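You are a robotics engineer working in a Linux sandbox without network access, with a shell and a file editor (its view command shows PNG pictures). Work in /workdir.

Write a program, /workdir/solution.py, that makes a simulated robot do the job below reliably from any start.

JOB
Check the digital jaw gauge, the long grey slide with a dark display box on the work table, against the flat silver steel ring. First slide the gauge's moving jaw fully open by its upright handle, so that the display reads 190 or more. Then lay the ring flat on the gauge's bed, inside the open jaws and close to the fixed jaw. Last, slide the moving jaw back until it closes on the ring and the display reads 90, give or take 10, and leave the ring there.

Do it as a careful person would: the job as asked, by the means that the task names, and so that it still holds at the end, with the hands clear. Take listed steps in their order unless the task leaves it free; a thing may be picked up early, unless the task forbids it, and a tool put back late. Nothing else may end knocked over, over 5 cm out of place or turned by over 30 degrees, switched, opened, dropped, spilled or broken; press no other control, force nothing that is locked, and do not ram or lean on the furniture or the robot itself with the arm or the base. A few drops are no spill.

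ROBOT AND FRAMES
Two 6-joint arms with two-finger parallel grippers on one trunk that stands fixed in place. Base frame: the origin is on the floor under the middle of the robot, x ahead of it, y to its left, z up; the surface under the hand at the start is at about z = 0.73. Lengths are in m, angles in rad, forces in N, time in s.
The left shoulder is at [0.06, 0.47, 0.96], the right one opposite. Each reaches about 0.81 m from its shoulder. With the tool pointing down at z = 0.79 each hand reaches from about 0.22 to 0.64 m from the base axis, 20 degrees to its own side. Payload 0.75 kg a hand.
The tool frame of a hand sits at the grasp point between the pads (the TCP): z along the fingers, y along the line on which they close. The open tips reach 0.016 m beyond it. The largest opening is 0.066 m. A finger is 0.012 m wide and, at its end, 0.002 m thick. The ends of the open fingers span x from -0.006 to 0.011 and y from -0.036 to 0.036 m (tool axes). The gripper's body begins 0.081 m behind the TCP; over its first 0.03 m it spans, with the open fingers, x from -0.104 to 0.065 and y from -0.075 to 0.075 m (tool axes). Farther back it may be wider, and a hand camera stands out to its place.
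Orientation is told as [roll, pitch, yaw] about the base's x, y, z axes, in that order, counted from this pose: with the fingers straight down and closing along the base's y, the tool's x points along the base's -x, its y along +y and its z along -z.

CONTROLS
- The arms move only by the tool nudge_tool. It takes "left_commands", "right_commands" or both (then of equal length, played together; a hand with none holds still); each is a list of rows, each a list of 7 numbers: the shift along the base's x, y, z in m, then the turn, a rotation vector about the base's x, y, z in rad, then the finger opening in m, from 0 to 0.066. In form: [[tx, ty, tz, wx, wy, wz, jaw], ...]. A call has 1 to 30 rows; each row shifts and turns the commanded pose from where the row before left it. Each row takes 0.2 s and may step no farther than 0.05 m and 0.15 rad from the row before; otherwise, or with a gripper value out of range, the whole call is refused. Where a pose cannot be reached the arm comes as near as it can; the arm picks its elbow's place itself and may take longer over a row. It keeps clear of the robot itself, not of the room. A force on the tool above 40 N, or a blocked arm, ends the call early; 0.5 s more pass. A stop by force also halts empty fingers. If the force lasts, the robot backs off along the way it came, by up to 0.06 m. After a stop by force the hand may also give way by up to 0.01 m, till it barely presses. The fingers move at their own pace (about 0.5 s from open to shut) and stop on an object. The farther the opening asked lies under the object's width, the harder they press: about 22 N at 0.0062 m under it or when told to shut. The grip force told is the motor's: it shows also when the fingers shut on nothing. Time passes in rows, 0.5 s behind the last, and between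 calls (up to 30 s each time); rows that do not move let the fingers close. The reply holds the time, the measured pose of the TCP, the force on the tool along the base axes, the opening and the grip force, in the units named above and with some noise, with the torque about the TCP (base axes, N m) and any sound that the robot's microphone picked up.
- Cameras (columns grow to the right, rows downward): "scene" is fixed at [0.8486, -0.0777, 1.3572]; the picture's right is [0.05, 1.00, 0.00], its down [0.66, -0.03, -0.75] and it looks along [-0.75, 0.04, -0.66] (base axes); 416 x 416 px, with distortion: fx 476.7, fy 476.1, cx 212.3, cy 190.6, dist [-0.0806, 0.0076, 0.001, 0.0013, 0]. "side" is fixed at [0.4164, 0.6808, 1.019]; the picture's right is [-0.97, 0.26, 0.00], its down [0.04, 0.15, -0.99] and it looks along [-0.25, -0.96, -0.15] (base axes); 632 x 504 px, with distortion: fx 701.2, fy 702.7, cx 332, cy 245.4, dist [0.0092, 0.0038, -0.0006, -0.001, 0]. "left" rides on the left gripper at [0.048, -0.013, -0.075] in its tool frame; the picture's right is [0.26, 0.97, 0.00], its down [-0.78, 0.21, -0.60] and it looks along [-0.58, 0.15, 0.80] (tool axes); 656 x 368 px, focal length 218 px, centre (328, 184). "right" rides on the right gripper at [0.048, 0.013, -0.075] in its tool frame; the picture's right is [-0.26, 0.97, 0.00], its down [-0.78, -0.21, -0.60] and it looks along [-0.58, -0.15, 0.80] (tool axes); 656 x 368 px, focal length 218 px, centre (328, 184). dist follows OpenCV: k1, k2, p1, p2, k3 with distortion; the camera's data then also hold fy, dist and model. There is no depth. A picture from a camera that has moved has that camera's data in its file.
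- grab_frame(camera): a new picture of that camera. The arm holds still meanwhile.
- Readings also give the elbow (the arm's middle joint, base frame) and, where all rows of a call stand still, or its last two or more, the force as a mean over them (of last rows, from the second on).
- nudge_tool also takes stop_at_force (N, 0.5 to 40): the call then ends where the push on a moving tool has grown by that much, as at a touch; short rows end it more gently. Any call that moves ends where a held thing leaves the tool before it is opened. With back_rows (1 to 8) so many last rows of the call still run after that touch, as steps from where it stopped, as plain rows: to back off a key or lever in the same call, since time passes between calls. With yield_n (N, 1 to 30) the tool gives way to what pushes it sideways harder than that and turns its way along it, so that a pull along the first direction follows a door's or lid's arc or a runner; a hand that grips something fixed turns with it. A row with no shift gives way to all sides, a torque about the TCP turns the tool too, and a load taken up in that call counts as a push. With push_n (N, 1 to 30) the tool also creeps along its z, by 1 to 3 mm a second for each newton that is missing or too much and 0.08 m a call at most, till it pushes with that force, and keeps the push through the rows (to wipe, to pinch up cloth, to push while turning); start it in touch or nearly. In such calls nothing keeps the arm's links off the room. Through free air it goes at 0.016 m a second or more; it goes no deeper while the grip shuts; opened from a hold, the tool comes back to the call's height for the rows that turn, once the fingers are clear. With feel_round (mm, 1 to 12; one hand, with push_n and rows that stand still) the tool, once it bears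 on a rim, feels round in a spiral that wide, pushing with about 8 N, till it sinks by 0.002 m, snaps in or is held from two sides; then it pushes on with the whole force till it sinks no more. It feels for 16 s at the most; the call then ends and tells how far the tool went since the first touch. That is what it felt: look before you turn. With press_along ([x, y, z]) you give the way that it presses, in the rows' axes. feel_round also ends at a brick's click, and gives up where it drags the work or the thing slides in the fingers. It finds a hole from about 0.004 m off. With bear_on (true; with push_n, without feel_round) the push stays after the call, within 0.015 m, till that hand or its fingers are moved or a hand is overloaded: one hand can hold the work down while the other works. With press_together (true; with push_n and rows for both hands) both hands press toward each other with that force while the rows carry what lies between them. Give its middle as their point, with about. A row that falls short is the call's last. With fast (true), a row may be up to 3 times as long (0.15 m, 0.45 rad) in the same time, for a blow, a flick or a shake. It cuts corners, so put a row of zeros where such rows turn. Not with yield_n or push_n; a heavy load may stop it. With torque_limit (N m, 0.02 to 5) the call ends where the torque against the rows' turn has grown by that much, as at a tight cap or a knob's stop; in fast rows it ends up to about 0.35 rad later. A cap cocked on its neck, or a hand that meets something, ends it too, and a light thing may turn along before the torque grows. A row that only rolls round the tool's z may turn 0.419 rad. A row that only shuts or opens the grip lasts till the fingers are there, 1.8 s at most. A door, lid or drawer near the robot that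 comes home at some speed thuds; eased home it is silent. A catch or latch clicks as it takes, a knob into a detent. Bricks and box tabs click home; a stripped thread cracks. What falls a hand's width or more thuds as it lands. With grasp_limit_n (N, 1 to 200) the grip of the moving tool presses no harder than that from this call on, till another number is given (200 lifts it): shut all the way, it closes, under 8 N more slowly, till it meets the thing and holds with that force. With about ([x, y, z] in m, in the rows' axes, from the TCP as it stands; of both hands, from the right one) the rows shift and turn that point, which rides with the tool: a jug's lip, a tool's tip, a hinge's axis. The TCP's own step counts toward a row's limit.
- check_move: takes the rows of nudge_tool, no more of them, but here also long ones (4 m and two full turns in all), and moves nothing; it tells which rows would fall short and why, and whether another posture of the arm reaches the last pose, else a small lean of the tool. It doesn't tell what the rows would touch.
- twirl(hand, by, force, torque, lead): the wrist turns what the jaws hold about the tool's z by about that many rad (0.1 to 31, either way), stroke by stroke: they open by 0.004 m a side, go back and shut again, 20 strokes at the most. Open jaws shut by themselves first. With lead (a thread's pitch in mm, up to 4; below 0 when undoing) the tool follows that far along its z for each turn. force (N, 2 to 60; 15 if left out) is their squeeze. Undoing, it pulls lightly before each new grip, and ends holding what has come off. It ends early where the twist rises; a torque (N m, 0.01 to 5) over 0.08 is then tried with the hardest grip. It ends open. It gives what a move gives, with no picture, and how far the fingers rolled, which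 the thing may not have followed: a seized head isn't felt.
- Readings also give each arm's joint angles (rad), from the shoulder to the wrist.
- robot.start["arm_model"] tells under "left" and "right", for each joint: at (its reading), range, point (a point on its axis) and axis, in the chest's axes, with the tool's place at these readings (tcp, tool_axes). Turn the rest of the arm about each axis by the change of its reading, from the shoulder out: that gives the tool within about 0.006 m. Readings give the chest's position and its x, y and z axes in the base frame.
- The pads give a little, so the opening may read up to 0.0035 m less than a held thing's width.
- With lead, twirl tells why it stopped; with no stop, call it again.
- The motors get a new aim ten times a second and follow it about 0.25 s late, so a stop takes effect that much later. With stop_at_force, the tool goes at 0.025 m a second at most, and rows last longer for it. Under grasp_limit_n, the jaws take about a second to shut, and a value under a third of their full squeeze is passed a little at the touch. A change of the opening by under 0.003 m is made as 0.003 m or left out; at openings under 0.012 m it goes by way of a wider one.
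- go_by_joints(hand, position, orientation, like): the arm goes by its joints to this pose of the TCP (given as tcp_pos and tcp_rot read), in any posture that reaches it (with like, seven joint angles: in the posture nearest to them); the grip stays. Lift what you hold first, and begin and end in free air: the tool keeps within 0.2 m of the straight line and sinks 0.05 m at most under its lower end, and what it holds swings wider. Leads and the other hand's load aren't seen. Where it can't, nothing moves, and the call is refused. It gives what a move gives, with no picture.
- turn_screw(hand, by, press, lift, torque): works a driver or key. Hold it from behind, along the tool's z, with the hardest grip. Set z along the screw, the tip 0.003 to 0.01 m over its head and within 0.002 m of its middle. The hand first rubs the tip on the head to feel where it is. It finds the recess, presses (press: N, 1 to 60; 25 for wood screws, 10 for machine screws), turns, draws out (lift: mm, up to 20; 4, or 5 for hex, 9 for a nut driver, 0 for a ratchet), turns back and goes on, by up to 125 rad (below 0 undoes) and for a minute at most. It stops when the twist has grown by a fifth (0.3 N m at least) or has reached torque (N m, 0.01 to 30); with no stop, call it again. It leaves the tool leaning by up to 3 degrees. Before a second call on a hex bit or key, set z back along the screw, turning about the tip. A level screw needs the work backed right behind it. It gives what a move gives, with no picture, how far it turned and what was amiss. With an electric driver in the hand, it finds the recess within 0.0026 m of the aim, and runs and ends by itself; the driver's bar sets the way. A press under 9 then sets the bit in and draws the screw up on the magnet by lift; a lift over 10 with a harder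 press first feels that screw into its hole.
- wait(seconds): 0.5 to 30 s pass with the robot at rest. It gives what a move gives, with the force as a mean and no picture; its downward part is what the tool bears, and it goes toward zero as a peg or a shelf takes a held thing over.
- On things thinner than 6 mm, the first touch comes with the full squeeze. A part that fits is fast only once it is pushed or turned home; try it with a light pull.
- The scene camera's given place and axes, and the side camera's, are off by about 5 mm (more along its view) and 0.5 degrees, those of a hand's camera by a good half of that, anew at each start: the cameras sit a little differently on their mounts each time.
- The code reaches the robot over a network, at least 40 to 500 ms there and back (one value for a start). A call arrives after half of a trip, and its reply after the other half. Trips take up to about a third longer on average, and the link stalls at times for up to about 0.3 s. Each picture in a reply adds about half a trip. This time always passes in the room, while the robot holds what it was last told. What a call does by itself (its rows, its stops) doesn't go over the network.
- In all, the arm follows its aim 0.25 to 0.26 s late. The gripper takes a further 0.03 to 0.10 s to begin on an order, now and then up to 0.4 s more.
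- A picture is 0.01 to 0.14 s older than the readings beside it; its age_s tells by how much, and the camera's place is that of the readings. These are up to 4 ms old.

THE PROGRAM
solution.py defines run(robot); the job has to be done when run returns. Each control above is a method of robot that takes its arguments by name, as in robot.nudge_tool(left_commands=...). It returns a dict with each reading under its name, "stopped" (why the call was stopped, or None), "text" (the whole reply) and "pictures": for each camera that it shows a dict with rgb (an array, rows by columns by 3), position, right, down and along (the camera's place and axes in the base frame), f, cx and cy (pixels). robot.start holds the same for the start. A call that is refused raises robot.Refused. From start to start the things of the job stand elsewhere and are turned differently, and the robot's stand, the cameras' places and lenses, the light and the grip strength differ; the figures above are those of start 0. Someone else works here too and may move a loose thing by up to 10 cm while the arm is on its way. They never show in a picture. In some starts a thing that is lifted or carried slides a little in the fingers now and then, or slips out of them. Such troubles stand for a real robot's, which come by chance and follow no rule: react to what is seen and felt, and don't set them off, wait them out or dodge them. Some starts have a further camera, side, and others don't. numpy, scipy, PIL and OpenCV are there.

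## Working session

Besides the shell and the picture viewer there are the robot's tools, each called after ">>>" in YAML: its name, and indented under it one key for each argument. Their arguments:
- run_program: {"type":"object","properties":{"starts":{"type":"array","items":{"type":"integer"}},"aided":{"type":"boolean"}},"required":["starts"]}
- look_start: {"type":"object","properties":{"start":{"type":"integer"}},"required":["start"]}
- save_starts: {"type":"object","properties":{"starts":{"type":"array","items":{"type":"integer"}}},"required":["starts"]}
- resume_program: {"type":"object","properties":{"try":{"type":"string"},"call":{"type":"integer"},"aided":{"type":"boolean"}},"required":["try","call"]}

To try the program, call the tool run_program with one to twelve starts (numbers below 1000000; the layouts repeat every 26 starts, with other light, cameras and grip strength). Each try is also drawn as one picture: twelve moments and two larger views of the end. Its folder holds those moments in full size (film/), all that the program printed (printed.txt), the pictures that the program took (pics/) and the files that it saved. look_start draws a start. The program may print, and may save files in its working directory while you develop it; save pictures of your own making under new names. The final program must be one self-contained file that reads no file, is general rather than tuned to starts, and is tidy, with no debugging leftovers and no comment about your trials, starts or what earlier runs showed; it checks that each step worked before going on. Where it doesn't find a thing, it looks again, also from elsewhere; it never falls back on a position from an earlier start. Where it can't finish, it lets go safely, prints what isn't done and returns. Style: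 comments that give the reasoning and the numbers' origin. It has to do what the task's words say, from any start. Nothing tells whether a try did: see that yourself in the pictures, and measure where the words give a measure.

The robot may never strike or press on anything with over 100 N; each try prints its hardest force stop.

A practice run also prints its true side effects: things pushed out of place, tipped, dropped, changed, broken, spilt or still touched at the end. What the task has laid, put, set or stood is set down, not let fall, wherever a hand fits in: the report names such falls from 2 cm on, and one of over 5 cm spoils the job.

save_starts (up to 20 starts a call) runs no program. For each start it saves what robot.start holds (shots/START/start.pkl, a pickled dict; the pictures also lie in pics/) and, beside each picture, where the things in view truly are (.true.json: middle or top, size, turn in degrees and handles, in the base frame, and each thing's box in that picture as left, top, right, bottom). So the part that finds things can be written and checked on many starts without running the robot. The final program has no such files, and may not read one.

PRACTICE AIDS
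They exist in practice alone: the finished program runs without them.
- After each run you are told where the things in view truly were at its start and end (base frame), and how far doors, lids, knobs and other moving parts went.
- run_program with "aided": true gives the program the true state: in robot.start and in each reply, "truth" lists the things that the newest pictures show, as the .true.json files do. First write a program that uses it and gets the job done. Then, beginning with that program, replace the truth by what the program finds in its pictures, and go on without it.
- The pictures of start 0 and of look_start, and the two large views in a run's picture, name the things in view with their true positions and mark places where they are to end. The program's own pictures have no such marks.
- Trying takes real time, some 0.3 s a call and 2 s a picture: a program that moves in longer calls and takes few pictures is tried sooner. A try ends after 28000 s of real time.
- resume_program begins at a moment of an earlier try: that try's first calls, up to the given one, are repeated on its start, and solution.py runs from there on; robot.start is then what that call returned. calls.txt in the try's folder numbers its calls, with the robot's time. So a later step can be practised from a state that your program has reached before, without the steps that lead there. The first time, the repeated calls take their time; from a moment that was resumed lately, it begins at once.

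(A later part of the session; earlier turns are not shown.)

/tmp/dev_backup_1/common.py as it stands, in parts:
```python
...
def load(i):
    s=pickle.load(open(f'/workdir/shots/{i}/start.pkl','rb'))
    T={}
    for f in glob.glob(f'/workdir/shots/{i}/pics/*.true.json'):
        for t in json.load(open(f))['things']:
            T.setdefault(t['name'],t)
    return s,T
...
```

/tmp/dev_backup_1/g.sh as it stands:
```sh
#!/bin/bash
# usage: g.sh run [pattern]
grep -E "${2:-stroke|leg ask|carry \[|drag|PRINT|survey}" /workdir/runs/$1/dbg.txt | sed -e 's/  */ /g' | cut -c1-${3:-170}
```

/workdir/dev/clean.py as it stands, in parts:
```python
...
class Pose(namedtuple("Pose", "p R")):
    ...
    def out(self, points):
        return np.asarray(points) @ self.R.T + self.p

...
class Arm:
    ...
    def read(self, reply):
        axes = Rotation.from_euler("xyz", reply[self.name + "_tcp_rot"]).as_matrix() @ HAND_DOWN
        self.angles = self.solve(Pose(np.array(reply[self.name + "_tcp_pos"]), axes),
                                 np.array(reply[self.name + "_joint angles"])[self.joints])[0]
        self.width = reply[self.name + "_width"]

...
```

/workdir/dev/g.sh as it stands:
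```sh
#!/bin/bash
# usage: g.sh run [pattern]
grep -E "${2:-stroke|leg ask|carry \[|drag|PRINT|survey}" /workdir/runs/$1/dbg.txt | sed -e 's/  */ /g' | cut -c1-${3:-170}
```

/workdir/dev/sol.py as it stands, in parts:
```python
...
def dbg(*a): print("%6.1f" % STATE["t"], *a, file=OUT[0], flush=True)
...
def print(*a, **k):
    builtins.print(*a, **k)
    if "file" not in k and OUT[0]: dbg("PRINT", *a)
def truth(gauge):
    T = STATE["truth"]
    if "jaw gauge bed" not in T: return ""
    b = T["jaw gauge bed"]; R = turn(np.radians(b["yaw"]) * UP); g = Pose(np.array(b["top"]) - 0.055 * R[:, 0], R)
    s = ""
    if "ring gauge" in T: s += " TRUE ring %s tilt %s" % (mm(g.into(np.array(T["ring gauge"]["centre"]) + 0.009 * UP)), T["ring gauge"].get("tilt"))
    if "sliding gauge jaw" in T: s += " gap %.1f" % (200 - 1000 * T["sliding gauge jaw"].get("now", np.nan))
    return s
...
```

>>> run_program:
  starts: [60,61,62,63,64,65,66,67,68,69,70,71]
  aided: true

```text
start 60: the program ran to its end; ended at 201 s after 119 calls; force stops 1, the hardest at 40 N; side effects: none; picture: runs/022_start60/film.png
truly, at the start (base frame, m): sliding gauge jaw middle [0.449, -0.048, 0.782], slid to 0.19 (shut 0.0, open 0.2); ring gauge middle [0.267, 0.037, 0.739], turned 90.0 degrees; jaw gauge bed top [0.441, -0.017, 0.752], turned 103.0 degrees; green parts bin middle [0.416, -0.567, 0.765], turned 105.0 degrees; digital kitchen scale middle [0.325, 0.346, 0.739], turned 103.0 degrees; aluminium blank middle [0.339, -0.409, 0.801], turned 90.0 degrees; aluminium blank middle [0.611, 0.136, 0.793], turned 90.0 degrees; stepped pin middle [0.529, 0.353, 0.792], turned 90.0 degrees; digital kitchen scale tare button middle [0.396, 0.419, 0.749], slid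 to -0.0 (shut 0.0, open 0.002); stepped pin middle [0.62, 0.271, 0.792], turned 90.0 degrees; aluminium blank middle [0.294, -0.218, 0.801], turned 90.0 degrees; brass slug middle [0.616, -0.017, 0.75], turned 90.0 degrees; nylon blank middle [0.317, -0.313, 0.801], turned 90.0 degrees
truly, at the end (base frame, m): sliding gauge jaw middle [0.43, 0.03, 0.782], slid to 0.1101 (shut 0.0, open 0.2); ring gauge middle [0.447, -0.026, 0.761], turned 101.0 degrees; jaw gauge bed top [0.441, -0.017, 0.752], turned 103.0 degrees; aluminium blank middle [0.339, -0.409, 0.801], turned 90.0 degrees; nylon blank middle [0.317, -0.313, 0.801], turned 90.0 degrees; digital kitchen scale tare button middle [0.396, 0.419, 0.749], slid to -0.0 (shut 0.0, open 0.002); digital kitchen scale middle [0.325, 0.346, 0.739], turned 103.0 degrees; green parts bin middle [0.416, -0.567, 0.765], turned 105.0 degrees; aluminium blank middle [0.294, -0.218, 0.801], turned 90.0 degrees; blank tray middle [0.364, -0.302, 0.745], turned 103.0 degrees; chip brush middle [0.128, 0.443, 0.738], turned -177.0 degrees; stepped pin middle [0.529, 0.353, 0.792], turned 90.0 degrees; marker pen middle [0.553, 0.646, 0.739], turned 163.0 degrees
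truly, parts that move: sliding gauge jaw slides from 0 (shut) to 200 (open) mm: 190 at the start, -0 to 191.1 on the way, 110.1 at the end; digital kitchen scale tare button slides from 0 (shut) to 2 (open) mm: -0 at the start, -0 to -0 on the way, -0 at the end
Looking again, since stopped in row 4 (left hand): the force on the tool passed its limit at 40 N (the readings are from after the stop); the commanded pose is now the measured one
Done: the jaw is closed on the ring, at a gap of 90 mm.

start 61: the program ran to its end; ended at 193 s after 131 calls; force stops 1, the hardest at 40 N; side effects: none; picture: runs/022_start61/film.png
truly, at the start (base frame, m): sliding gauge jaw middle [0.549, -0.148, 0.782], slid to 0.19 (shut 0.0, open 0.2); ring gauge middle [0.304, -0.012, 0.739], turned 91.0 degrees; jaw gauge bed top [0.541, -0.117, 0.752], turned 103.0 degrees; aluminium blank middle [0.394, -0.318, 0.801], turned 90.0 degrees; nylon blank middle [0.417, -0.413, 0.801], turned 90.0 degrees; digital kitchen scale middle [0.425, 0.246, 0.739], turned 103.0 degrees; blank tray middle [0.464, -0.402, 0.745], turned 103.0 degrees; aluminium blank middle [0.439, -0.509, 0.801], turned 90.0 degrees; chip brush middle [0.228, 0.343, 0.738], turned -177.0 degrees; stepped pin middle [0.629, 0.253, 0.792], turned 90.0 degrees; aluminium blank middle [0.711, 0.036, 0.793], turned 90.0 degrees; stepped pin middle [0.72, 0.171, 0.792], turned 90.0 degrees; brass slug middle [0.716, -0.117, 0.75], turned 90.0 degrees
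truly, at the end (base frame, m): sliding gauge jaw middle [0.53, -0.071, 0.782], slid to 0.1103 (shut 0.0, open 0.2); ring gauge middle [0.545, -0.127, 0.761], turned 18.0 degrees; jaw gauge bed top [0.541, -0.117, 0.752], turned 103.0 degrees; nylon blank middle [0.417, -0.413, 0.801], turned 90.0 degrees; aluminium blank middle [0.439, -0.509, 0.801], turned 90.0 degrees; aluminium blank middle [0.394, -0.318, 0.801], turned 90.0 degrees; chip brush middle [0.228, 0.343, 0.738], turned -177.0 degrees; blank tray middle [0.464, -0.402, 0.745], turned 103.0 degrees; rubber stamp middle [0.502, 0.49, 0.769], turned 103.0 degrees; ink pad middle [0.441, 0.619, 0.738], turned 103.0 degrees; digital kitchen scale middle [0.425, 0.246, 0.739], turned 103.0 degrees; green parts bin middle [0.516, -0.667, 0.765], turned 105.0 degrees
truly, parts that move: sliding gauge jaw slides from 0 (shut) to 200 (open) mm: 190 at the start, -0 to 190 on the way, 110.3 at the end; small spray bottle trigger turns from 0 (shut) to 20 (open) degrees: -0 at the start, -0 to -0 on the way, -0 at the end; digital kitchen scale tare button slides from 0 (shut) to 2 (open) mm: -0 at the start, -0 to -0 on the way, -0 at the end
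Looking again, since stopped in row 3 (right hand): the force on the tool passed its limit at 40 N (the readings are from after the stop); the commanded pose is now the measured one
Done: the jaw is closed on the ring, at a gap of 89 mm.

start 62: the program ran to its end; ended at 259 s after 135 calls; force stops 1, the hardest at 40 N; side effects: none; picture: runs/022_start62/film.png
truly, at the start (base frame, m): sliding gauge jaw middle [0.499, -0.098, 0.782], slid to 0.19 (shut 0.0, open 0.2); ring gauge middle [0.244, -0.061, 0.739], turned -179.0 degrees; jaw gauge bed top [0.491, -0.067, 0.752], turned 103.0 degrees; aluminium blank middle [0.344, -0.268, 0.801], turned 90.0 degrees; nylon blank middle [0.367, -0.363, 0.801], turned 90.0 degrees; blank tray middle [0.414, -0.352, 0.745], turned 103.0 degrees; aluminium blank middle [0.389, -0.459, 0.801], turned 90.0 degrees; digital kitchen scale middle [0.375, 0.296, 0.739], turned 103.0 degrees; aluminium blank middle [0.661, 0.086, 0.793], turned 90.0 degrees; steel v-block middle [0.657, -0.336, 0.758], turned 107.0 degrees; stepped pin middle [0.579, 0.303, 0.792], turned 90.0 degrees; digital kitchen scale tare button middle [0.446, 0.369, 0.749], slid to -0.0 (shut 0.0, open 0.002); brass slug middle [0.666, -0.067, 0.75], turned 90.0 degrees; stepped pin middle [0.67, 0.221, 0.792], turned 90.0 degrees
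truly, at the end (base frame, m): sliding gauge jaw middle [0.48, -0.02, 0.782], slid to 0.11 (shut 0.0, open 0.2); ring gauge middle [0.494, -0.077, 0.761], turned -166.0 degrees; jaw gauge bed top [0.491, -0.067, 0.752], turned 103.0 degrees; aluminium blank middle [0.389, -0.459, 0.801], turned 90.0 degrees; nylon blank middle [0.367, -0.363, 0.801], turned 90.0 degrees; aluminium blank middle [0.344, -0.268, 0.801], turned 90.0 degrees; chip brush middle [0.178, 0.393, 0.738], turned -177.0 degrees; rubber stamp middle [0.452, 0.54, 0.769], turned 103.0 degrees; blank tray middle [0.414, -0.352, 0.745], turned 103.0 degrees; digital kitchen scale tare button middle [0.446, 0.369, 0.749], slid to -0.0 (shut 0.0, open 0.002); digital kitchen scale middle [0.375, 0.296, 0.739], turned 103.0 degrees; green parts bin middle [0.466, -0.617, 0.765], turned 105.0 degrees; stepped pin middle [0.579, 0.303, 0.792], turned 90.0 degrees
truly, parts that move: sliding gauge jaw slides from 0 (shut) to 200 (open) mm: 190 at the start, -0 to 190 on the way, 110 at the end; digital kitchen scale tare button slides from 0 (shut) to 2 (open) mm: -0 at the start, -0 to -0 on the way, -0 at the end
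Looking again, since stopped in row 3 (left hand): the force on the tool passed its limit at 40 N (the readings are from after the stop); the commanded pose is now the measured one
Done: the jaw is closed on the ring, at a gap of 90 mm.

start 63: the program ran to its end; ended at 220 s after 143 calls; force stops 0; side effects: none; picture: runs/022_start63/film.png
truly, at the start (base frame, m): sliding gauge jaw middle [0.549, -0.148, 0.782], slid to 0.19 (shut 0.0, open 0.2); ring gauge middle [0.305, -0.086, 0.739], turned -89.0 degrees; jaw gauge bed top [0.541, -0.117, 0.752], turned 103.0 degrees; aluminium blank middle [0.394, -0.318, 0.801], turned 90.0 degrees; nylon blank middle [0.417, -0.413, 0.801], turned 90.0 degrees; blank tray middle [0.464, -0.402, 0.745], turned 103.0 degrees; aluminium blank middle [0.439, -0.509, 0.801], turned 90.0 degrees; steel v-block middle [0.707, -0.386, 0.758], turned 107.0 degrees; digital kitchen scale middle [0.425, 0.246, 0.739], turned 103.0 degrees; brass slug middle [0.716, -0.117, 0.75], turned 90.0 degrees; chip brush middle [0.228, 0.343, 0.738], turned -177.0 degrees; green parts bin middle [0.516, -0.667, 0.765], turned 105.0 degrees
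truly, at the end (base frame, m): sliding gauge jaw middle [0.53, -0.071, 0.782], slid to 0.1102 (shut 0.0, open 0.2); ring gauge middle [0.545, -0.127, 0.761], turned -81.0 degrees; jaw gauge bed top [0.541, -0.117, 0.752], turned 103.0 degrees; nylon blank middle [0.417, -0.413, 0.801], turned 90.0 degrees; aluminium blank middle [0.439, -0.509, 0.801], turned 90.0 degrees; aluminium blank middle [0.394, -0.318, 0.801], turned 90.0 degrees; chip brush middle [0.228, 0.343, 0.738], turned -177.0 degrees; blank tray middle [0.464, -0.402, 0.745], turned 103.0 degrees; ink pad middle [0.441, 0.619, 0.738], turned 103.0 degrees; digital kitchen scale middle [0.425, 0.246, 0.739], turned 103.0 degrees; green parts bin middle [0.516, -0.667, 0.765], turned 105.0 degrees
truly, parts that move: sliding gauge jaw slides from 0 (shut) to 200 (open) mm: 190 at the start, -0 to 190 on the way, 110.2 at the end; digital kitchen scale tare button slides from 0 (shut) to 2 (open) mm: -0 at the start, -0 to -0 on the way, -0 at the end; small spray bottle trigger turns from 0 (shut) to 20 (open) degrees: -0 at the start, -0 to -0 on the way, -0 at the end
Done: the jaw is closed on the ring, at a gap of 90 mm.

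start 64: the program ran to its end; ended at 293 s after 185 calls; force stops 0; side effects: none; picture: runs/022_start64/film.png
truly, at the start (base frame, m): sliding gauge jaw middle [0.499, -0.098, 0.782], slid to 0.19 (shut 0.0, open 0.2); ring gauge middle [0.311, -0.013, 0.739], turned -180.0 degrees; jaw gauge bed top [0.491, -0.067, 0.752], turned 103.0 degrees; aluminium blank middle [0.344, -0.268, 0.801], turned 90.0 degrees; nylon blank middle [0.367, -0.363, 0.801], turned 90.0 degrees; digital kitchen scale middle [0.375, 0.296, 0.739], turned 103.0 degrees; blank tray middle [0.414, -0.352, 0.745], turned 103.0 degrees; digital kitchen scale tare button middle [0.446, 0.369, 0.749], slid to -0.0 (shut 0.0, open 0.002); stepped pin middle [0.579, 0.303, 0.792], turned 90.0 degrees; aluminium blank middle [0.389, -0.459, 0.801], turned 90.0 degrees; aluminium blank middle [0.661, 0.086, 0.793], turned 90.0 degrees; chip brush middle [0.178, 0.393, 0.738], turned -177.0 degrees; stepped pin middle [0.67, 0.221, 0.792], turned 90.0 degrees
truly, at the end (base frame, m): sliding gauge jaw middle [0.481, -0.022, 0.782], slid to 0.1117 (shut 0.0, open 0.2); ring gauge middle [0.494, -0.078, 0.761], turned 115.0 degrees; jaw gauge bed top [0.491, -0.067, 0.752], turned 103.0 degrees; aluminium blank middle [0.389, -0.459, 0.801], turned 90.0 degrees; nylon blank middle [0.367, -0.363, 0.801], turned 90.0 degrees; aluminium blank middle [0.344, -0.268, 0.801], turned 90.0 degrees; digital kitchen scale middle [0.375, 0.296, 0.739], turned 103.0 degrees; blank tray middle [0.414, -0.352, 0.745], turned 103.0 degrees; green parts bin middle [0.466, -0.617, 0.765], turned 105.0 degrees; stepped pin middle [0.579, 0.303, 0.792], turned 90.0 degrees
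truly, parts that move: sliding gauge jaw slides from 0 (shut) to 200 (open) mm: 190 at the start, -0 to 190 on the way, 111.7 at the end; digital kitchen scale tare button slides from 0 (shut) to 2 (open) mm: -0 at the start, -0 to -0 on the way, -0 at the end
The carry was held up: stopped in row 6 (right hand): the held thing left the tool; the commanded pose is now the measured one
Looking again, since the ring is not in the fingers
Looking again, since the ring is not where it was
Done: the jaw is closed on the ring, at a gap of 88 mm.

start 65: the program ran to its end; ended at 228 s after 124 calls; force stops 0; side effects: none; picture: runs/022_start65/film.png
truly, at the start (base frame, m): sliding gauge jaw middle [0.499, -0.148, 0.782], slid to 0.19 (shut 0.0, open 0.2); ring gauge middle [0.222, -0.045, 0.739], turned 0.0 degrees; jaw gauge bed top [0.491, -0.117, 0.752], turned 103.0 degrees; aluminium blank middle [0.344, -0.318, 0.801], turned 90.0 degrees; nylon blank middle [0.367, -0.413, 0.801], turned 90.0 degrees; blank tray middle [0.414, -0.402, 0.745], turned 103.0 degrees; aluminium blank middle [0.389, -0.509, 0.801], turned 90.0 degrees; digital kitchen scale middle [0.375, 0.246, 0.739], turned 103.0 degrees; digital kitchen scale tare button middle [0.446, 0.319, 0.749], slid to -0.0 (shut 0.0, open 0.002); stepped pin middle [0.579, 0.253, 0.792], turned 90.0 degrees; steel v-block middle [0.657, -0.386, 0.758], turned 107.0 degrees; aluminium blank middle [0.661, 0.036, 0.793], turned 90.0 degrees; stepped pin middle [0.67, 0.171, 0.792], turned 90.0 degrees; brass slug middle [0.666, -0.117, 0.75], turned 90.0 degrees; chip brush middle [0.178, 0.343, 0.738], turned -177.0 degrees
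truly, at the end (base frame, m): sliding gauge jaw middle [0.48, -0.071, 0.782], slid to 0.1105 (shut 0.0, open 0.2); ring gauge middle [0.494, -0.127, 0.761], turned 19.0 degrees; jaw gauge bed top [0.491, -0.117, 0.752], turned 103.0 degrees; nylon blank middle [0.367, -0.413, 0.801], turned 90.0 degrees; aluminium blank middle [0.389, -0.509, 0.801], turned 90.0 degrees; aluminium blank middle [0.344, -0.318, 0.801], turned 90.0 degrees; blank tray middle [0.414, -0.402, 0.745], turned 103.0 degrees; rubber stamp middle [0.452, 0.49, 0.769], turned 103.0 degrees; chip brush middle [0.178, 0.343, 0.738], turned -177.0 degrees; ink pad middle [0.391, 0.619, 0.738], turned 103.0 degrees; digital kitchen scale tare button middle [0.446, 0.319, 0.749], slid to -0.0 (shut 0.0, open 0.002); green parts bin middle [0.466, -0.667, 0.765], turned 105.0 degrees; digital kitchen scale middle [0.375, 0.246, 0.739], turned 103.0 degrees
truly, parts that move: sliding gauge jaw slides from 0 (shut) to 200 (open) mm: 190 at the start, -0 to 191.1 on the way, 110.5 at the end; digital kitchen scale tare button slides from 0 (shut) to 2 (open) mm: -0 at the start, -0 to -0 on the way, -0 at the end; small spray bottle trigger turns from 0 (shut) to 20 (open) degrees: -0 at the start, -0 to -0 on the way, -0 at the end
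Done: the jaw is closed on the ring, at a gap of 90 mm.

start 66: the program ran to its end; ended at 133 s after 96 calls; force stops 0; side effects: none; picture: runs/022_start66/film.png
truly, at the start (base frame, m): sliding gauge jaw middle [0.499, -0.198, 0.782], slid to 0.19 (shut 0.0, open 0.2); ring gauge middle [0.252, -0.099, 0.739], turned 0.0 degrees; jaw gauge bed top [0.491, -0.167, 0.752], turned 103.0 degrees; aluminium blank middle [0.344, -0.368, 0.801], turned 90.0 degrees; nylon blank middle [0.367, -0.463, 0.801], turned 90.0 degrees; blank tray middle [0.414, -0.452, 0.745], turned 103.0 degrees; digital kitchen scale middle [0.375, 0.196, 0.739], turned 103.0 degrees; aluminium blank middle [0.389, -0.559, 0.801], turned 90.0 degrees; steel v-block middle [0.657, -0.436, 0.758], turned 107.0 degrees; brass slug middle [0.666, -0.167, 0.75], turned 90.0 degrees; digital kitchen scale tare button middle [0.446, 0.269, 0.749], slid to -0.0 (shut 0.0, open 0.002); chip brush middle [0.178, 0.293, 0.738], turned -177.0 degrees; stepped pin middle [0.579, 0.203, 0.792], turned 90.0 degrees; aluminium blank middle [0.661, -0.014, 0.793], turned 90.0 degrees
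truly, at the end (base frame, m): sliding gauge jaw middle [0.48, -0.121, 0.782], slid to 0.1102 (shut 0.0, open 0.2); ring gauge middle [0.493, -0.177, 0.761], turned 10.0 degrees; jaw gauge bed top [0.491, -0.167, 0.752], turned 103.0 degrees; nylon blank middle [0.367, -0.463, 0.801], turned 90.0 degrees; aluminium blank middle [0.344, -0.368, 0.801], turned 90.0 degrees; aluminium blank middle [0.389, -0.559, 0.801], turned 90.0 degrees; blank tray middle [0.414, -0.452, 0.745], turned 103.0 degrees; rubber stamp middle [0.452, 0.44, 0.769], turned 103.0 degrees; ink pad middle [0.391, 0.569, 0.738], turned 103.0 degrees; chip brush middle [0.178, 0.293, 0.738], turned -177.0 degrees; digital kitchen scale tare button middle [0.446, 0.269, 0.749], slid to -0.0 (shut 0.0, open 0.002); green parts bin middle [0.466, -0.717, 0.765], turned 105.0 degrees; digital kitchen scale middle [0.375, 0.196, 0.739], turned 103.0 degrees; batch card middle [0.537, 0.645, 0.73], turned 107.0 degrees; marker pen middle [0.603, 0.496, 0.739], turned 163.0 degrees
truly, parts that move: sliding gauge jaw slides from 0 (shut) to 200 (open) mm: 190 at the start, -0 to 191.3 on the way, 110.2 at the end; digital kitchen scale tare button slides from 0 (shut) to 2 (open) mm: -0 at the start, -0 to -0 on the way, -0 at the end; small spray bottle trigger turns from 0 (shut) to 20 (open) degrees: -0 at the start, -0 to -0 on the way, -0 at the end
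Done: the jaw is closed on the ring, at a gap of 90 mm.

start 67: the program ran to its end; ended at 207 s after 112 calls; force stops 0; side effects: none; picture: runs/022_start67/film.png
truly, at the start (base frame, m): sliding gauge jaw middle [0.549, -0.248, 0.782], slid to 0.19 (shut 0.0, open 0.2); ring gauge middle [0.294, -0.151, 0.739], turned 89.0 degrees; jaw gauge bed top [0.541, -0.217, 0.752], turned 103.0 degrees; aluminium blank middle [0.394, -0.418, 0.801], turned 90.0 degrees; digital kitchen scale middle [0.425, 0.146, 0.739], turned 103.0 degrees; nylon blank middle [0.417, -0.513, 0.801], turned 90.0 degrees; digital kitchen scale tare button middle [0.496, 0.219, 0.749], slid to -0.0 (shut 0.0, open 0.002); chip brush middle [0.228, 0.243, 0.738], turned -177.0 degrees; blank tray middle [0.464, -0.502, 0.745], turned 103.0 degrees; aluminium blank middle [0.439, -0.609, 0.801], turned 90.0 degrees; stepped pin middle [0.629, 0.153, 0.792], turned 90.0 degrees; aluminium blank middle [0.711, -0.064, 0.793], turned 90.0 degrees; stepped pin middle [0.72, 0.071, 0.792], turned 90.0 degrees; steel v-block middle [0.707, -0.486, 0.758], turned 107.0 degrees; rubber stamp middle [0.502, 0.39, 0.769], turned 103.0 degrees; brass slug middle [0.716, -0.217, 0.75], turned 90.0 degrees
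truly, at the end (base frame, m): sliding gauge jaw middle [0.53, -0.171, 0.782], slid to 0.1105 (shut 0.0, open 0.2); ring gauge middle [0.542, -0.227, 0.761], turned 97.0 degrees; jaw gauge bed top [0.541, -0.217, 0.752], turned 103.0 degrees; aluminium blank middle [0.394, -0.418, 0.801], turned 90.0 degrees; nylon blank middle [0.417, -0.513, 0.801], turned 90.0 degrees; aluminium blank middle [0.439, -0.609, 0.801], turned 90.0 degrees; blank tray middle [0.464, -0.502, 0.745], turned 103.0 degrees; ink pad middle [0.441, 0.519, 0.738], turned 103.0 degrees; rubber stamp middle [0.502, 0.39, 0.769], turned 103.0 degrees; chip brush middle [0.228, 0.243, 0.738], turned -177.0 degrees
truly, parts that move: sliding gauge jaw slides from 0 (shut) to 200 (open) mm: 190 at the start, -0 to 190 on the way, 110.5 at the end; digital kitchen scale tare button slides from 0 (shut) to 2 (open) mm: -0 at the start, -0 to -0 on the way, -0 at the end; small spray bottle trigger turns from 0 (shut) to 20 (open) degrees: -0 at the start, -0 to -0 on the way, -0 at the end
Looking again, since the ring is not where it was
Done: the jaw is closed on the ring, at a gap of 90 mm.

start 68: the program ran to its end; ended at 277 s after 153 calls; force stops 0; side effects: none; picture: runs/022_start68/film.png
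truly, at the start (base frame, m): sliding gauge jaw middle [0.499, -0.098, 0.782], slid to 0.19 (shut 0.0, open 0.2); ring gauge middle [0.316, 0.004, 0.739], turned -89.0 degrees; jaw gauge bed top [0.491, -0.067, 0.752], turned 103.0 degrees; aluminium blank middle [0.344, -0.268, 0.801], turned 90.0 degrees; nylon blank middle [0.367, -0.363, 0.801], turned 90.0 degrees; blank tray middle [0.414, -0.352, 0.745], turned 103.0 degrees; digital kitchen scale middle [0.375, 0.296, 0.739], turned 103.0 degrees; brass slug middle [0.666, -0.067, 0.75], turned 90.0 degrees; aluminium blank middle [0.389, -0.459, 0.801], turned 90.0 degrees; aluminium blank middle [0.661, 0.086, 0.793], turned 90.0 degrees; steel v-block middle [0.657, -0.336, 0.758], turned 107.0 degrees; stepped pin middle [0.579, 0.303, 0.792], turned 90.0 degrees; steel slug middle [0.752, -0.17, 0.755], turned 90.0 degrees; stepped pin middle [0.67, 0.221, 0.792], turned 90.0 degrees; chip brush middle [0.178, 0.393, 0.738], turned -177.0 degrees
truly, at the end (base frame, m): sliding gauge jaw middle [0.48, -0.019, 0.782], slid to 0.1086 (shut 0.0, open 0.2); ring gauge middle [0.5, -0.076, 0.761], turned -66.0 degrees; jaw gauge bed top [0.491, -0.067, 0.752], turned 103.0 degrees; aluminium blank middle [0.389, -0.459, 0.801], turned 90.0 degrees; nylon blank middle [0.367, -0.363, 0.801], turned 90.0 degrees; aluminium blank middle [0.344, -0.268, 0.801], turned 90.0 degrees; chip brush middle [0.178, 0.393, 0.738], turned -177.0 degrees; blank tray middle [0.414, -0.352, 0.745], turned 103.0 degrees; digital kitchen scale middle [0.375, 0.296, 0.739], turned 103.0 degrees; green parts bin middle [0.466, -0.617, 0.765], turned 105.0 degrees; stepped pin middle [0.579, 0.303, 0.792], turned 90.0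 degrees
truly, parts that move: sliding gauge jaw slides from 0 (shut) to 200 (open) mm: 190 at the start, -0 to 190.4 on the way, 108.6 at the end; digital kitchen scale tare button slides from 0 (shut) to 2 (open) mm: -0 at the start, -0 to -0 on the way, -0 at the end
Done: the jaw is closed on the ring, at a gap of 90 mm.

start 69: the program ran to its end; ended at 210 s after 134 calls; force stops 0; side effects: none; picture: runs/022_start69/film.png
truly, at the start (base frame, m): sliding gauge jaw middle [0.449, -0.048, 0.782], slid to 0.19 (shut 0.0, open 0.2); ring gauge middle [0.241, -0.004, 0.739], turned 89.0 degrees; jaw gauge bed top [0.441, -0.017, 0.752], turned 103.0 degrees; aluminium blank middle [0.294, -0.218, 0.801], turned 90.0 degrees; nylon blank middle [0.317, -0.313, 0.801], turned 90.0 degrees; digital kitchen scale middle [0.325, 0.346, 0.739], turned 103.0 degrees; blank tray middle [0.364, -0.302, 0.745], turned 103.0 degrees; aluminium blank middle [0.611, 0.136, 0.793], turned 90.0 degrees; aluminium blank middle [0.339, -0.409, 0.801], turned 90.0 degrees; stepped pin middle [0.529, 0.353, 0.792], turned 90.0 degrees; brass slug middle [0.616, -0.017, 0.75], turned 90.0 degrees; digital kitchen scale tare button middle [0.396, 0.419, 0.749], slid to -0.0 (shut 0.0, open 0.002); stepped pin middle [0.62, 0.271, 0.792], turned 90.0 degrees; steel v-block middle [0.607, -0.286, 0.758], turned 107.0 degrees; steel slug middle [0.702, -0.12, 0.755], turned 90.0 degrees
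truly, at the end (base frame, m): sliding gauge jaw middle [0.431, 0.028, 0.782], slid to 0.1114 (shut 0.0, open 0.2); ring gauge middle [0.447, -0.027, 0.761], turned 143.0 degrees; jaw gauge bed top [0.441, -0.017, 0.752], turned 103.0 degrees; aluminium blank middle [0.339, -0.409, 0.801], turned 90.0 degrees; nylon blank middle [0.317, -0.313, 0.801], turned 90.0 degrees; digital kitchen scale middle [0.325, 0.346, 0.739], turned 103.0 degrees; chip brush middle [0.128, 0.443, 0.738], turned -177.0 degrees; green parts bin middle [0.416, -0.567, 0.765], turned 105.0 degrees; aluminium blank middle [0.294, -0.218, 0.801], turned 90.0 degrees; stepped pin middle [0.529, 0.353, 0.792], turned 90.0 degrees; blank tray middle [0.364, -0.302, 0.745], turned 103.0 degrees
truly, parts that move: sliding gauge jaw slides from 0 (shut) to 200 (open) mm: 190 at the start, -0 to 191 on the way, 111.4 at the end; digital kitchen scale tare button slides from 0 (shut) to 2 (open) mm: -0 at the start, -0 to -0 on the way, -0 at the end
Done: the jaw is closed on the ring, at a gap of 87 mm.

start 70: the program ran to its end; ended at 158 s after 94 calls; force stops 1, the hardest at 40 N; side effects: none; picture: runs/022_start70/film.png
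truly, at the start (base frame, m): sliding gauge jaw middle [0.549, -0.148, 0.782], slid to 0.19 (shut 0.0, open 0.2); ring gauge middle [0.329, -0.129, 0.739], turned -90.0 degrees; jaw gauge bed top [0.541, -0.117, 0.752], turned 103.0 degrees; digital kitchen scale middle [0.425, 0.246, 0.739], turned 103.0 degrees; aluminium blank middle [0.394, -0.318, 0.801], turned 90.0 degrees; digital kitchen scale tare button middle [0.496, 0.319, 0.749], slid to -0.0 (shut 0.0, open 0.002); stepped pin middle [0.629, 0.253, 0.792], turned 90.0 degrees; nylon blank middle [0.417, -0.413, 0.801], turned 90.0 degrees; chip brush middle [0.228, 0.343, 0.738], turned -177.0 degrees; aluminium blank middle [0.711, 0.036, 0.793], turned 90.0 degrees; stepped pin middle [0.72, 0.171, 0.792], turned 90.0 degrees; blank tray middle [0.464, -0.402, 0.745], turned 103.0 degrees; aluminium blank middle [0.439, -0.509, 0.801], turned 90.0 degrees; rubber stamp middle [0.502, 0.49, 0.769], turned 103.0 degrees
truly, at the end (base frame, m): sliding gauge jaw middle [0.531, -0.071, 0.782], slid to 0.1108 (shut 0.0, open 0.2); ring gauge middle [0.545, -0.127, 0.761], turned -69.0 degrees; jaw gauge bed top [0.541, -0.117, 0.752], turned 103.0 degrees; nylon blank middle [0.417, -0.413, 0.801], turned 90.0 degrees; aluminium blank middle [0.439, -0.509, 0.801], turned 90.0 degrees; aluminium blank middle [0.394, -0.318, 0.801], turned 90.0 degrees; chip brush middle [0.228, 0.343, 0.738], turned -177.0 degrees; blank tray middle [0.464, -0.402, 0.745], turned 103.0 degrees; rubber stamp middle [0.502, 0.49, 0.769], turned 103.0 degrees; ink pad middle [0.441, 0.619, 0.738], turned 103.0 degrees; digital kitchen scale tare button middle [0.496, 0.319, 0.749], slid to -0.0 (shut 0.0, open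 0.002); digital kitchen scale middle [0.425, 0.246, 0.739], turned 103.0 degrees; green parts bin middle [0.516, -0.667, 0.765], turned 105.0 degrees
truly, parts that move: sliding gauge jaw slides from 0 (shut) to 200 (open) mm: 190 at the start, -0 to 190.8 on the way, 110.8 at the end; digital kitchen scale tare button slides from 0 (shut) to 2 (open) mm: -0 at the start, -0 to -0 on the way, -0 at the end; small spray bottle trigger turns from 0 (shut) to 20 (open) degrees: -0 at the start, -0 to -0 on the way, -0 at the end
Looking again, since stopped in row 4 (right hand): the force on the tool passed its limit at 40 N (the readings are from after the stop); the commanded pose is now the measured one
Done: the jaw is closed on the ring, at a gap of 89 mm.

start 71: the program ran to its end; ended at 214 s after 132 calls; force stops 0; side effects: none; picture: runs/022_start71/film.png
truly, at the start (base frame, m): sliding gauge jaw middle [0.499, -0.048, 0.782], slid to 0.19 (shut 0.0, open 0.2); ring gauge middle [0.287, 0.035, 0.739], turned -1.0 degrees; jaw gauge bed top [0.491, -0.017, 0.752], turned 103.0 degrees; aluminium blank middle [0.344, -0.218, 0.801], turned 90.0 degrees; nylon blank middle [0.367, -0.313, 0.801], turned 90.0 degrees; blank tray middle [0.414, -0.302, 0.745], turned 103.0 degrees; aluminium blank middle [0.389, -0.409, 0.801], turned 90.0 degrees; digital kitchen scale middle [0.375, 0.346, 0.739], turned 103.0 degrees; stepped pin middle [0.579, 0.353, 0.792], turned 90.0 degrees; aluminium blank middle [0.661, 0.136, 0.793], turned 90.0 degrees; brass slug middle [0.666, -0.017, 0.75], turned 90.0 degrees; steel v-block middle [0.657, -0.286, 0.758], turned 107.0 degrees; stepped pin middle [0.67, 0.271, 0.792],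 turned 90.0 degrees; chip brush middle [0.178, 0.443, 0.738], turned -177.0 degrees
truly, at the end (base frame, m): sliding gauge jaw middle [0.48, 0.03, 0.782], slid to 0.1098 (shut 0.0, open 0.2); ring gauge middle [0.496, -0.026, 0.761], turned 43.0 degrees; jaw gauge bed top [0.491, -0.017, 0.752], turned 103.0 degrees; aluminium blank middle [0.389, -0.409, 0.801], turned 90.0 degrees; nylon blank middle [0.367, -0.313, 0.801], turned 90.0 degrees; chip brush middle [0.178, 0.443, 0.738], turned -177.0 degrees; digital kitchen scale middle [0.375, 0.346, 0.739], turned 103.0 degrees; green parts bin middle [0.466, -0.567, 0.765], turned 105.0 degrees; aluminium blank middle [0.344, -0.218, 0.801], turned 90.0 degrees; blank tray middle [0.414, -0.302, 0.745], turned 103.0 degrees; stepped pin middle [0.579, 0.353, 0.792], turned 90.0 degrees
truly, parts that move: sliding gauge jaw slides from 0 (shut) to 200 (open) mm: 190 at the start, -0 to 190.9 on the way, 109.8 at the end; digital kitchen scale tare button slides from 0 (shut) to 2 (open) mm: -0 at the start, -0 to -0 on the way, -0 at the end
Looking again, since the left arm has fallen short
Done: the jaw is closed on the ring, at a gap of 91 mm.
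```

```bash
cd /workdir && dev/g.sh 022_start64 "carry \[|left the tool|survey ring|held \[" 150 | grep -B5 -A4 "#.*left the tool"; for s in 60 61 62 68 70 71; do echo "== $s"; dev/g.sh 022_start$s "leg ask|#.*passed its limit|out of reach|PRINT Look|stroke" 130 | sed -e 's/TRUE ring//' | grep -B2 -A1 -E "#.*(stopped|reach)|PRINT" | cut -c1-130; done; dev/g.sh 022_start68 "leg ask" 130 | tail -4
```

```text
 123.5 survey ring q 0.86 [ 28.2 174.3 -4.4] [ 0.3338 -0.1351 0.7476] tilt [ 5.4 -1.7] gap 200.0 TRUE ring [ 27.1 172.7 -4. ] tilt 0 gap 200.0
 149.7 held [ 1.2 -34.4 0.4] [-261.2 3.7 -965.3] w 20.7
 149.7 carry [-25.2 175.8 -22. ] M 1.04
 151.6 held [ 0.7 -34.8 0.8] [-248.6 14.3 -968.5] w 20.7
 151.6 carry [-24.6 175.5 -13.3] M 1.04
 154.1 #99 right [0.337, -0.1028, 0.7958] F [-4.2, -6.8, -0.2] w 0.0 25.0 stopped in row 6 (right hand): the held thing left the tool; the commanded p
 154.1 PRINT The carry was held up: stopped in row 6 (right hand): the held thing left the tool; the commanded pose is now the measured one
 163.1 survey ring q 0.86 [ 28.8 173.4 -5.2] [ 0.3345 -0.1343 0.7468] tilt [7.4 3.2] gap 200.0 TRUE ring [ 27.9 171.5 -4. ] tilt 0 gap 200.0
 193.3 survey ring q 0.96 [106.1 156.7 -5. ] [ 0.3329 -0.0553 0.747 ] tilt [11.1 4.1] gap 200.1 TRUE ring [105.1 154.7 -4. ] tilt 0 gap 200.0
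 215.4 held [ 0.7 -34.6 1.8] [-279.1 -3.2 -960.3] w 20.7
== 60
 76.5 leg ask 18.4 moved 15.3 gap 189.1 trail 4.1  [146.8 157.4 -4. ] tilt 0 gap 192.0
 78.9 leg ask 17.0 moved 7.9 gap 197.0 trail 3.1  [146.8 157.4 -4. ] tilt 0 gap 200.0
 81.2 #49 left [0.4044, 0.1382, 0.8301] F [-1.9, 3.9, -0.4] w 0.0274 26.4 stopped in row 4 (left hand): the force on the tool pass
 81.2 PRINT Looking again, since stopped in row 4 (left hand): the force on the tool passed its limit at 40 N (the readings are fr
 160.9 stroke left yaw 0 lean 15 to 0.090 [0.6 0.5 0.5 0.5 0.5 0.6 0.6] [inf 0.9 0.9 1. 1. 1.1 0.6]
== 61
 177.2 leg ask 43.9 moved 41.2 gap 105.9 trail -1.1  [54.8 -1. 18. ] tilt 0 gap 104.7
 179.0 leg ask 21.6 moved 14.6 gap 91.2 trail 2.8  [44.4 -1.6 18. ] tilt 0 gap 89.7
 180.5 #122 right [0.5327, -0.0687, 0.8343] F [-3.6, -2.9, 0.5] w 0.0252 29.4 stopped in row 3 (right hand): the force on the tool
 180.5 PRINT Looking again, since stopped in row 3 (right hand): the force on the tool passed its limit at 40 N (the readings are 
== 62
 238.2 leg ask 42.6 moved 45.8 gap 100.3 trail -1.4  [52.8 -0.5 18. ] tilt 0 gap 100.1
 240.6 leg ask 10.1 moved 10.2 gap 90.1 trail -3.2  [44.6 -0.7 18. ] tilt 0 gap 90.0
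 243.1 #127 left [0.4909, -0.0148, 0.8253] F [2.0, -3.5, 1.9] w 0.0245 22.8 stopped in row 3 (left hand): the force on the tool pa
 243.1 PRINT Looking again, since stopped in row 3 (left hand): the force on the tool passed its limit at 40 N (the readings are f
== 68
== 70
 35.8 leg ask 52.0 moved 50.7 gap 160.3 trail 2.0  [ 91. 209.3 -4. ] tilt 0 gap 159.3
 38.0 leg ask 29.0 moved 27.7 gap 188.0 trail 1.2  [ 91. 209.3 -4. ] tilt 0 gap 187.1
 40.5 #25 right [0.512, 0.0274, 0.8208] F [-3.7, -4.5, 0.5] w 0.0252 22.0 stopped in row 4 (right hand): the force on the tool pas
 40.5 PRINT Looking again, since stopped in row 4 (right hand): the force on the tool passed its limit at 40 N (the readings are f
 120.1 stroke right yaw 40 lean 35 to 0.090 [2.2 1.9 1.8 1.9 1.9 2.1 2.2] [inf 3.1 3. 3.2 3.3 3.2 2.2]
== 71
 66.8 leg ask 18.0 moved 16.7 gap 188.9 trail 2.2  [151.6 187.1 -4. ] tilt 0 gap 188.8
 68.8 leg ask 15.4 moved 11.2 gap 200.1 trail 1.3  [151.6 187.1 -4. ] tilt 0 gap 200.0
 104.2 PRINT Looking again, since the left arm has fallen short
 176.6 stroke left yaw 0 lean 20 to 0.090 [1. 0.9 0.8 0.8 0.7 0.8 0.9] [inf 1.2 1.3 1.4 1.5 1.6 1. ]
 84.7 leg ask 12.8 moved 10.2 gap 200.3 trail -0.1 TRUE ring [163.5 154.5 -4. ] tilt 0 gap 200.0
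 256.3 leg ask 52.0 moved 50.8 gap 149.2 trail 2.0 TRUE ring [56.8 -5.5 18. ] tilt 0 gap 149.0
 259.1 leg ask 48.4 moved 45.5 gap 103.7 trail 1.2 TRUE ring [56.8 -5.5 18. ] tilt 0 gap 102.3
 261.8 leg ask 19.6 moved 14.6 gap 89.1 trail 2.9 TRUE ring [44.2 -6.7 18. ] tilt 0 gap 88.3
```

```bash
cd /workdir && cat > dev/t25.py <<'E'
import sys,re,glob,numpy as np
for d in sorted(glob.glob(f'/workdir/runs/{sys.argv[1]}_*')):
    L=open(d+'/dbg.txt').read().split('\n'); out=[]; F=None; on=False
    for l in L:
        if ' stroke ' in l: on='to 0.090' in l; out=[] if on else out
        m=re.search(r'#\d+ (left|right) \[.*?\] F (\[.*?\])',l)
        if m:
            F=np.array(eval(m.group(2)))
            if on and 'passed its limit' in l: out.append('STOP')
        m=re.search(r'leg ask (\S+) moved (\S+) gap (\S+).*gap (\S+)$',l)
        if m and on: out.append('a%.0f m%.1f g%.1f/%s F%.0f'%(*map(float,m.groups()[:3]),m.group(4),np.linalg.norm(F)))
    last=[l for l in L if 'survey ring' in l][-1].split()[-1]
    print(d[-7:],' | '.join(out[1:]),'end',last)
E
python3 dev/t25.py 022; python3 dev/t25.py 020; tail -22 runs/022_start68/dbg.txt | sed -e 's/  */ /g' | cut -c1-110 | head -14
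```

```text
start60 a47 m43.8 g102.8/104.1 F24 | a19 m13.5 g89.2/89.9 F34 end 89.9
start61 a44 m41.2 g105.9/104.7 F25 | a22 m14.6 g91.2/89.7 F37 | STOP end 89.7
start62 a43 m45.8 g100.3/100.1 F24 | a10 m10.2 g90.1/90.0 F30 | STOP end 90.0
start63 a38 m38.5 g105.7/104.8 F27 | a18 m15.5 g90.2/89.8 F33 | a7 m-0.0 g90.2/89.8 F39 end 89.8
start64 a47 m47.5 g100.9/100.6 F24 | a13 m12.9 g87.9/88.2 F30 end 88.3
start65 a44 m46.5 g101.1/100.3 F30 | a11 m10.2 g90.8/90.8 F30 | a7 m2.0 g88.9/89.5 F39 end 89.5
start66 a39 m42.3 g102.3/102.8 F28 | a12 m10.9 g91.4/91.9 F26 | a7 m2.1 g89.3/89.8 F29 end 89.8
start67 a54 m45.1 g105.8/105.4 F22 | a27 m16.1 g89.7/89.5 F25 | a13 m0.3 g89.4/89.4 F29 end 89.5
start68 a48 m45.5 g103.7/102.3 F24 | a20 m14.6 g89.1/88.3 F39 end 91.4
start69 a38 m38.5 g104.1/106.1 F23 | a17 m15.7 g88.4/88.7 F25 end 88.6
start70 a48 m42.5 g106.3/107.1 F26 | a25 m17.6 g88.7/89.2 F30 end 89.2
start71 a42 m41.2 g103.8/104.3 F24 | a18 m13.8 g90.0/90.0 F34 | a7 m-0.1 g90.1/90.0 F39 end 90.2
start34 a44 m42.3 g103.3/101.8 F26 | a18 m15.7 g87.6/86.9 F32 end 86.9
start36 a49 m45.8 g103.1/103.7 F23 | a20 m14.9 g88.2/88.0 F28 end 88.0
start45 a49 m48.8 g100.6/100.5 F23 | a13 m12.1 g88.5/88.7 F28 end 88.6
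start46 a45 m46.4 g101.1/100.9 F28 | a13 m12.7 g88.4/88.2 F31 end 88.2
start47 a43 m40.8 g105.9/106.2 F23 | a21 m13.8 g92.0/92.4 F22 end 92.2
start48 a49 m45.2 g103.6/103.3 F26 | STOP end 90.0
start49 a52 m49.5 g101.6/101.7 F30 | a17 m12.3 g89.3/88.9 F32 end 88.9
start50 a52 m50.0 g101.0/100.1 F28 | a16 m10.2 g90.8/89.8 F41 end 89.9
start51 a44 m40.6 g105.4/105.6 F24 | a22 m17.0 g88.4/88.2 F29 end 88.2
start57 a45 m42.0 g104.7/102.1 F15 | a21 m14.2 g90.5/86.9 F26 end 86.9
 261.8 follow left 4 way [ 1 1 -1 1 1 -1] short [ 2. 7.4 -11.1 -1.8 -15.1 0.8] fric [ 3. 20.3 7.2 1.5 3.9 2. ]
 261.8 #146 grab_frame {'camera': 'left'}
 261.8 register q 0.56 n 227 move [-1. 0.5 0.5] [ 0.9 -3.7 2.5] doubt [0.5 1. 0.3 4.1 5.1 4.2 0.9] gap 89.1 TR
 261.8 offsets [-20.7 6. -20.2 37.5 26.5 -58.7] tcp in gauge [105.1 -3.6 76.4]
 261.8 leg ask 19.6 moved 14.6 gap 89.1 trail 2.9 TRUE ring [44.2 -6.7 18. ] tilt 0 gap 88.3
 264.4 #147 left [0.4779, -0.0223, 0.8295] F [5.9, -10.0, -5.3] w 0.0251 33.2
 264.4 follow left 1 way [0 0 0 0 0 0] short [ 0.1 7.3 -13. 4.5 -3. -5.3] fric [ 3. 20.3 7.2 1.5 3.9 2. ] droo
 265.9 #148 left [0.4776, -0.0201, 0.8293] F [-0.3, 0.8, -4.7] w 0.05 0.0
 268.7 #149 left [0.4535, -0.011, 0.8707] F [14.3, -20.7, -4.5] w 0.05 0.1
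 268.7 follow left 8 way [ 1 -1 1 -1 1 1] short [ 3.8 15.6 -15.1 3.9 -10.3 0.2] fric [ 3. 20.3 7.2 1.5 3.9 2. 
 270.4 #150 left [0.4154, -0.0014, 0.9384] F [11.8, -20.9, -2.1] w 0.05 0.1
 270.4 follow left 3 way [ 1 -1 1 1 1 1] short [ 5. 13.8 1.2 -1.5 -20.1 10.7] fric [ 3. 20.3 7.2 1.5 3.9 2. ] 
 271.6 #151 left [0.4122, -0.0053, 0.9321] F [0.2, -0.2, 5.2] w 0.05 0.0
 271.6 follow left 1 way [ 1 1 1 -1 -1 1] short [-2.2 5.3 -5.3 1.5 -4.5 -5.6] fric [ 3. 20.3 7.2 1.5 3.9 2. ] 
```

```bash
cd /workdir && grep -B9 -A3 "PRINT Looking" runs/022_start71/dbg.txt | sed -e 's/  */ /g' | cut -c1-260
```

```text
 99.6 stage 0.09 miss [-1.6 -0.6 -1.9] 13.6
 101.7 #59 left [0.261, 0.0454, 0.7895] F [-4.2, 10.1, 5.6] w 0.045 0.1
 101.7 follow left 4 way [-1 1 -1 -1 -1 1] short [-1. 2.5 4. 5.6 0.8 -9.5] fric [ 3. 17.1 7.5 4.9 4.1 4.8] droop [ -0.2 -21.9 -11.2 2.6 0.4 -4.3] err [-0.8 2.4 -2.4 9.3 4.9 -3.5] True
 102.8 #60 left [0.2603, 0.0485, 0.7864] F [-0.1, -3.7, 5.5] w 0.045 0.0
 102.8 follow left 1 way [-1 1 1 1 -1 -1] short [ 3.8 1.4 -3.9 -8.3 6.7 11.8] fric [ 3. 18.4 5.5 4.9 4.1 4.8] droop [ -1.3 -20.6 -9.2 8.3 1.1 -13.8] err [-0.1 -0.7 0.7 1.3 -6.2 3.8] True
 102.8 #61 grab_frame {'camera': 'left'}
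 102.8 ring q 0.85 [153.1 188.3 -3.7] tilt [-18.4 6.3] moved [-0.5 0.2 0.3] TRUE ring [151.6 187.1 -4. ] tilt 0 gap 200.0
 102.8 stage 0.04 miss [ 1.4 0.1 -0.9] 25.5
 104.2 #62 left [0.2602, 0.0487, 0.786] F [0.3, -3.3, 4.9] w 0.045 0.1
 104.2 PRINT Looking again, since the left arm has fallen short
 106.7 #63 left [0.2439, 0.0527, 0.8271] F [4.6, -13.2, -8.2] w 0.045 0.1
 106.7 follow left 8 way [ 1 -1 1 1 1 -1] short [ -6. 1.7 -10.3 -3.2 -3.8 3.5] fric [ 3. 18.4 4. 1.5 4.1 2. ] droop [ 2.5 -19.2 -11.6 3.3 7.9 -4.8] err [ 3.8 -3.2 2.2 -12.5 -4.1 5.8] False
 108.4 #64 left [0.2109, 0.0568, 0.9327] F [0.7, -1.2, -8.9] w 0.045 0.1
```

```bash
cd /workdir && export OMP_NUM_THREADS=1 && python3 - <<'E'
import pickle
L=pickle.load(open('runs/022_start71/log.pkl','rb'))
print([l for l in L[62][2]['text'].split('\n') if not l.startswith(('right','chest'))])
print(len(L[62][1]['left_commands']), L[62][1]['left_commands'][0])
E
grep -E "option|survey ring" runs/022_start71/dbg.txt | sed -e 's/  */ /g' | awk '$1>70 && $1<125' | sort -s -k1,1n -k3,3n | cut -c1-120 | awk '{c[$1]++; if (c[$1]<=4) print}'
```

```text
['time_s: 104.2', 'left_tcp_pos: [0.2602, 0.0487, 0.786]', 'left_tcp_rot: [-0.031, -0.384, -0.134]', 'left_wrist_force: [0.3, -3.3, 4.9]', 'left_ft_torque: [0.4, -0.03, 0.14]', 'left_width: 0.045', 'left_finger_force: 0.1', 'left_joint angles: [1.267, 0.565, 0.0, 1.784, -0.55, 0.672, 1.539]', 'left_elbow: [0.1229, 0.269, 1.181]', "left hand out of reach, approached as far as the arm can: row 1 (row 1: the arm would meet the robot's body; short by 0.006 m and 0.0 rad)", "left joints allow a turn about the tool's z of: [0.524, -0.698]"]
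7 [0.0018921621069197259, -0.0003691117940916311, -0.005509817207637546, -0.002307095961185956, -0.00419831219814477, 0.0001580994421017919, 0.045]
 79.1 survey ring q 0.91 [152.7 187.9 -4.6] [0.2902 0.0389 0.7474] tilt [4.2 7.2] gap 200.8 TRUE ring [151.6 187.1 -4. ]
 79.1 option 9.3 own 9.3 left -1 True [55. -2. 18.] lean -20 yaw -0 -> -10
 79.1 option 9.3 own 9.3 left -1 True [55. -2. 18.] lean -20 yaw -0 -> -10
 79.1 option 9.6 own 0.5 right 1 False [122.1 184.7 -4. ] lean -5 yaw -0 -> -0
 113.1 survey ring q 0.91 [152.7 187.9 -4.7] [0.2902 0.0389 0.7473] tilt [4. 6.6] gap 200.7 TRUE ring [151.6 187.1 -4. ]
 113.1 option 12.2 own 12.2 left -1 True [55. -2. 18.] lean -20 yaw -80 -> -40
 113.1 option 12.2 own 12.2 left -1 True [55. -2. 18.] lean -20 yaw -80 -> -40
 113.1 option 12.3 own 1.0 left 1 False [240. 135. -4.] lean -5 yaw -0 -> -0
```

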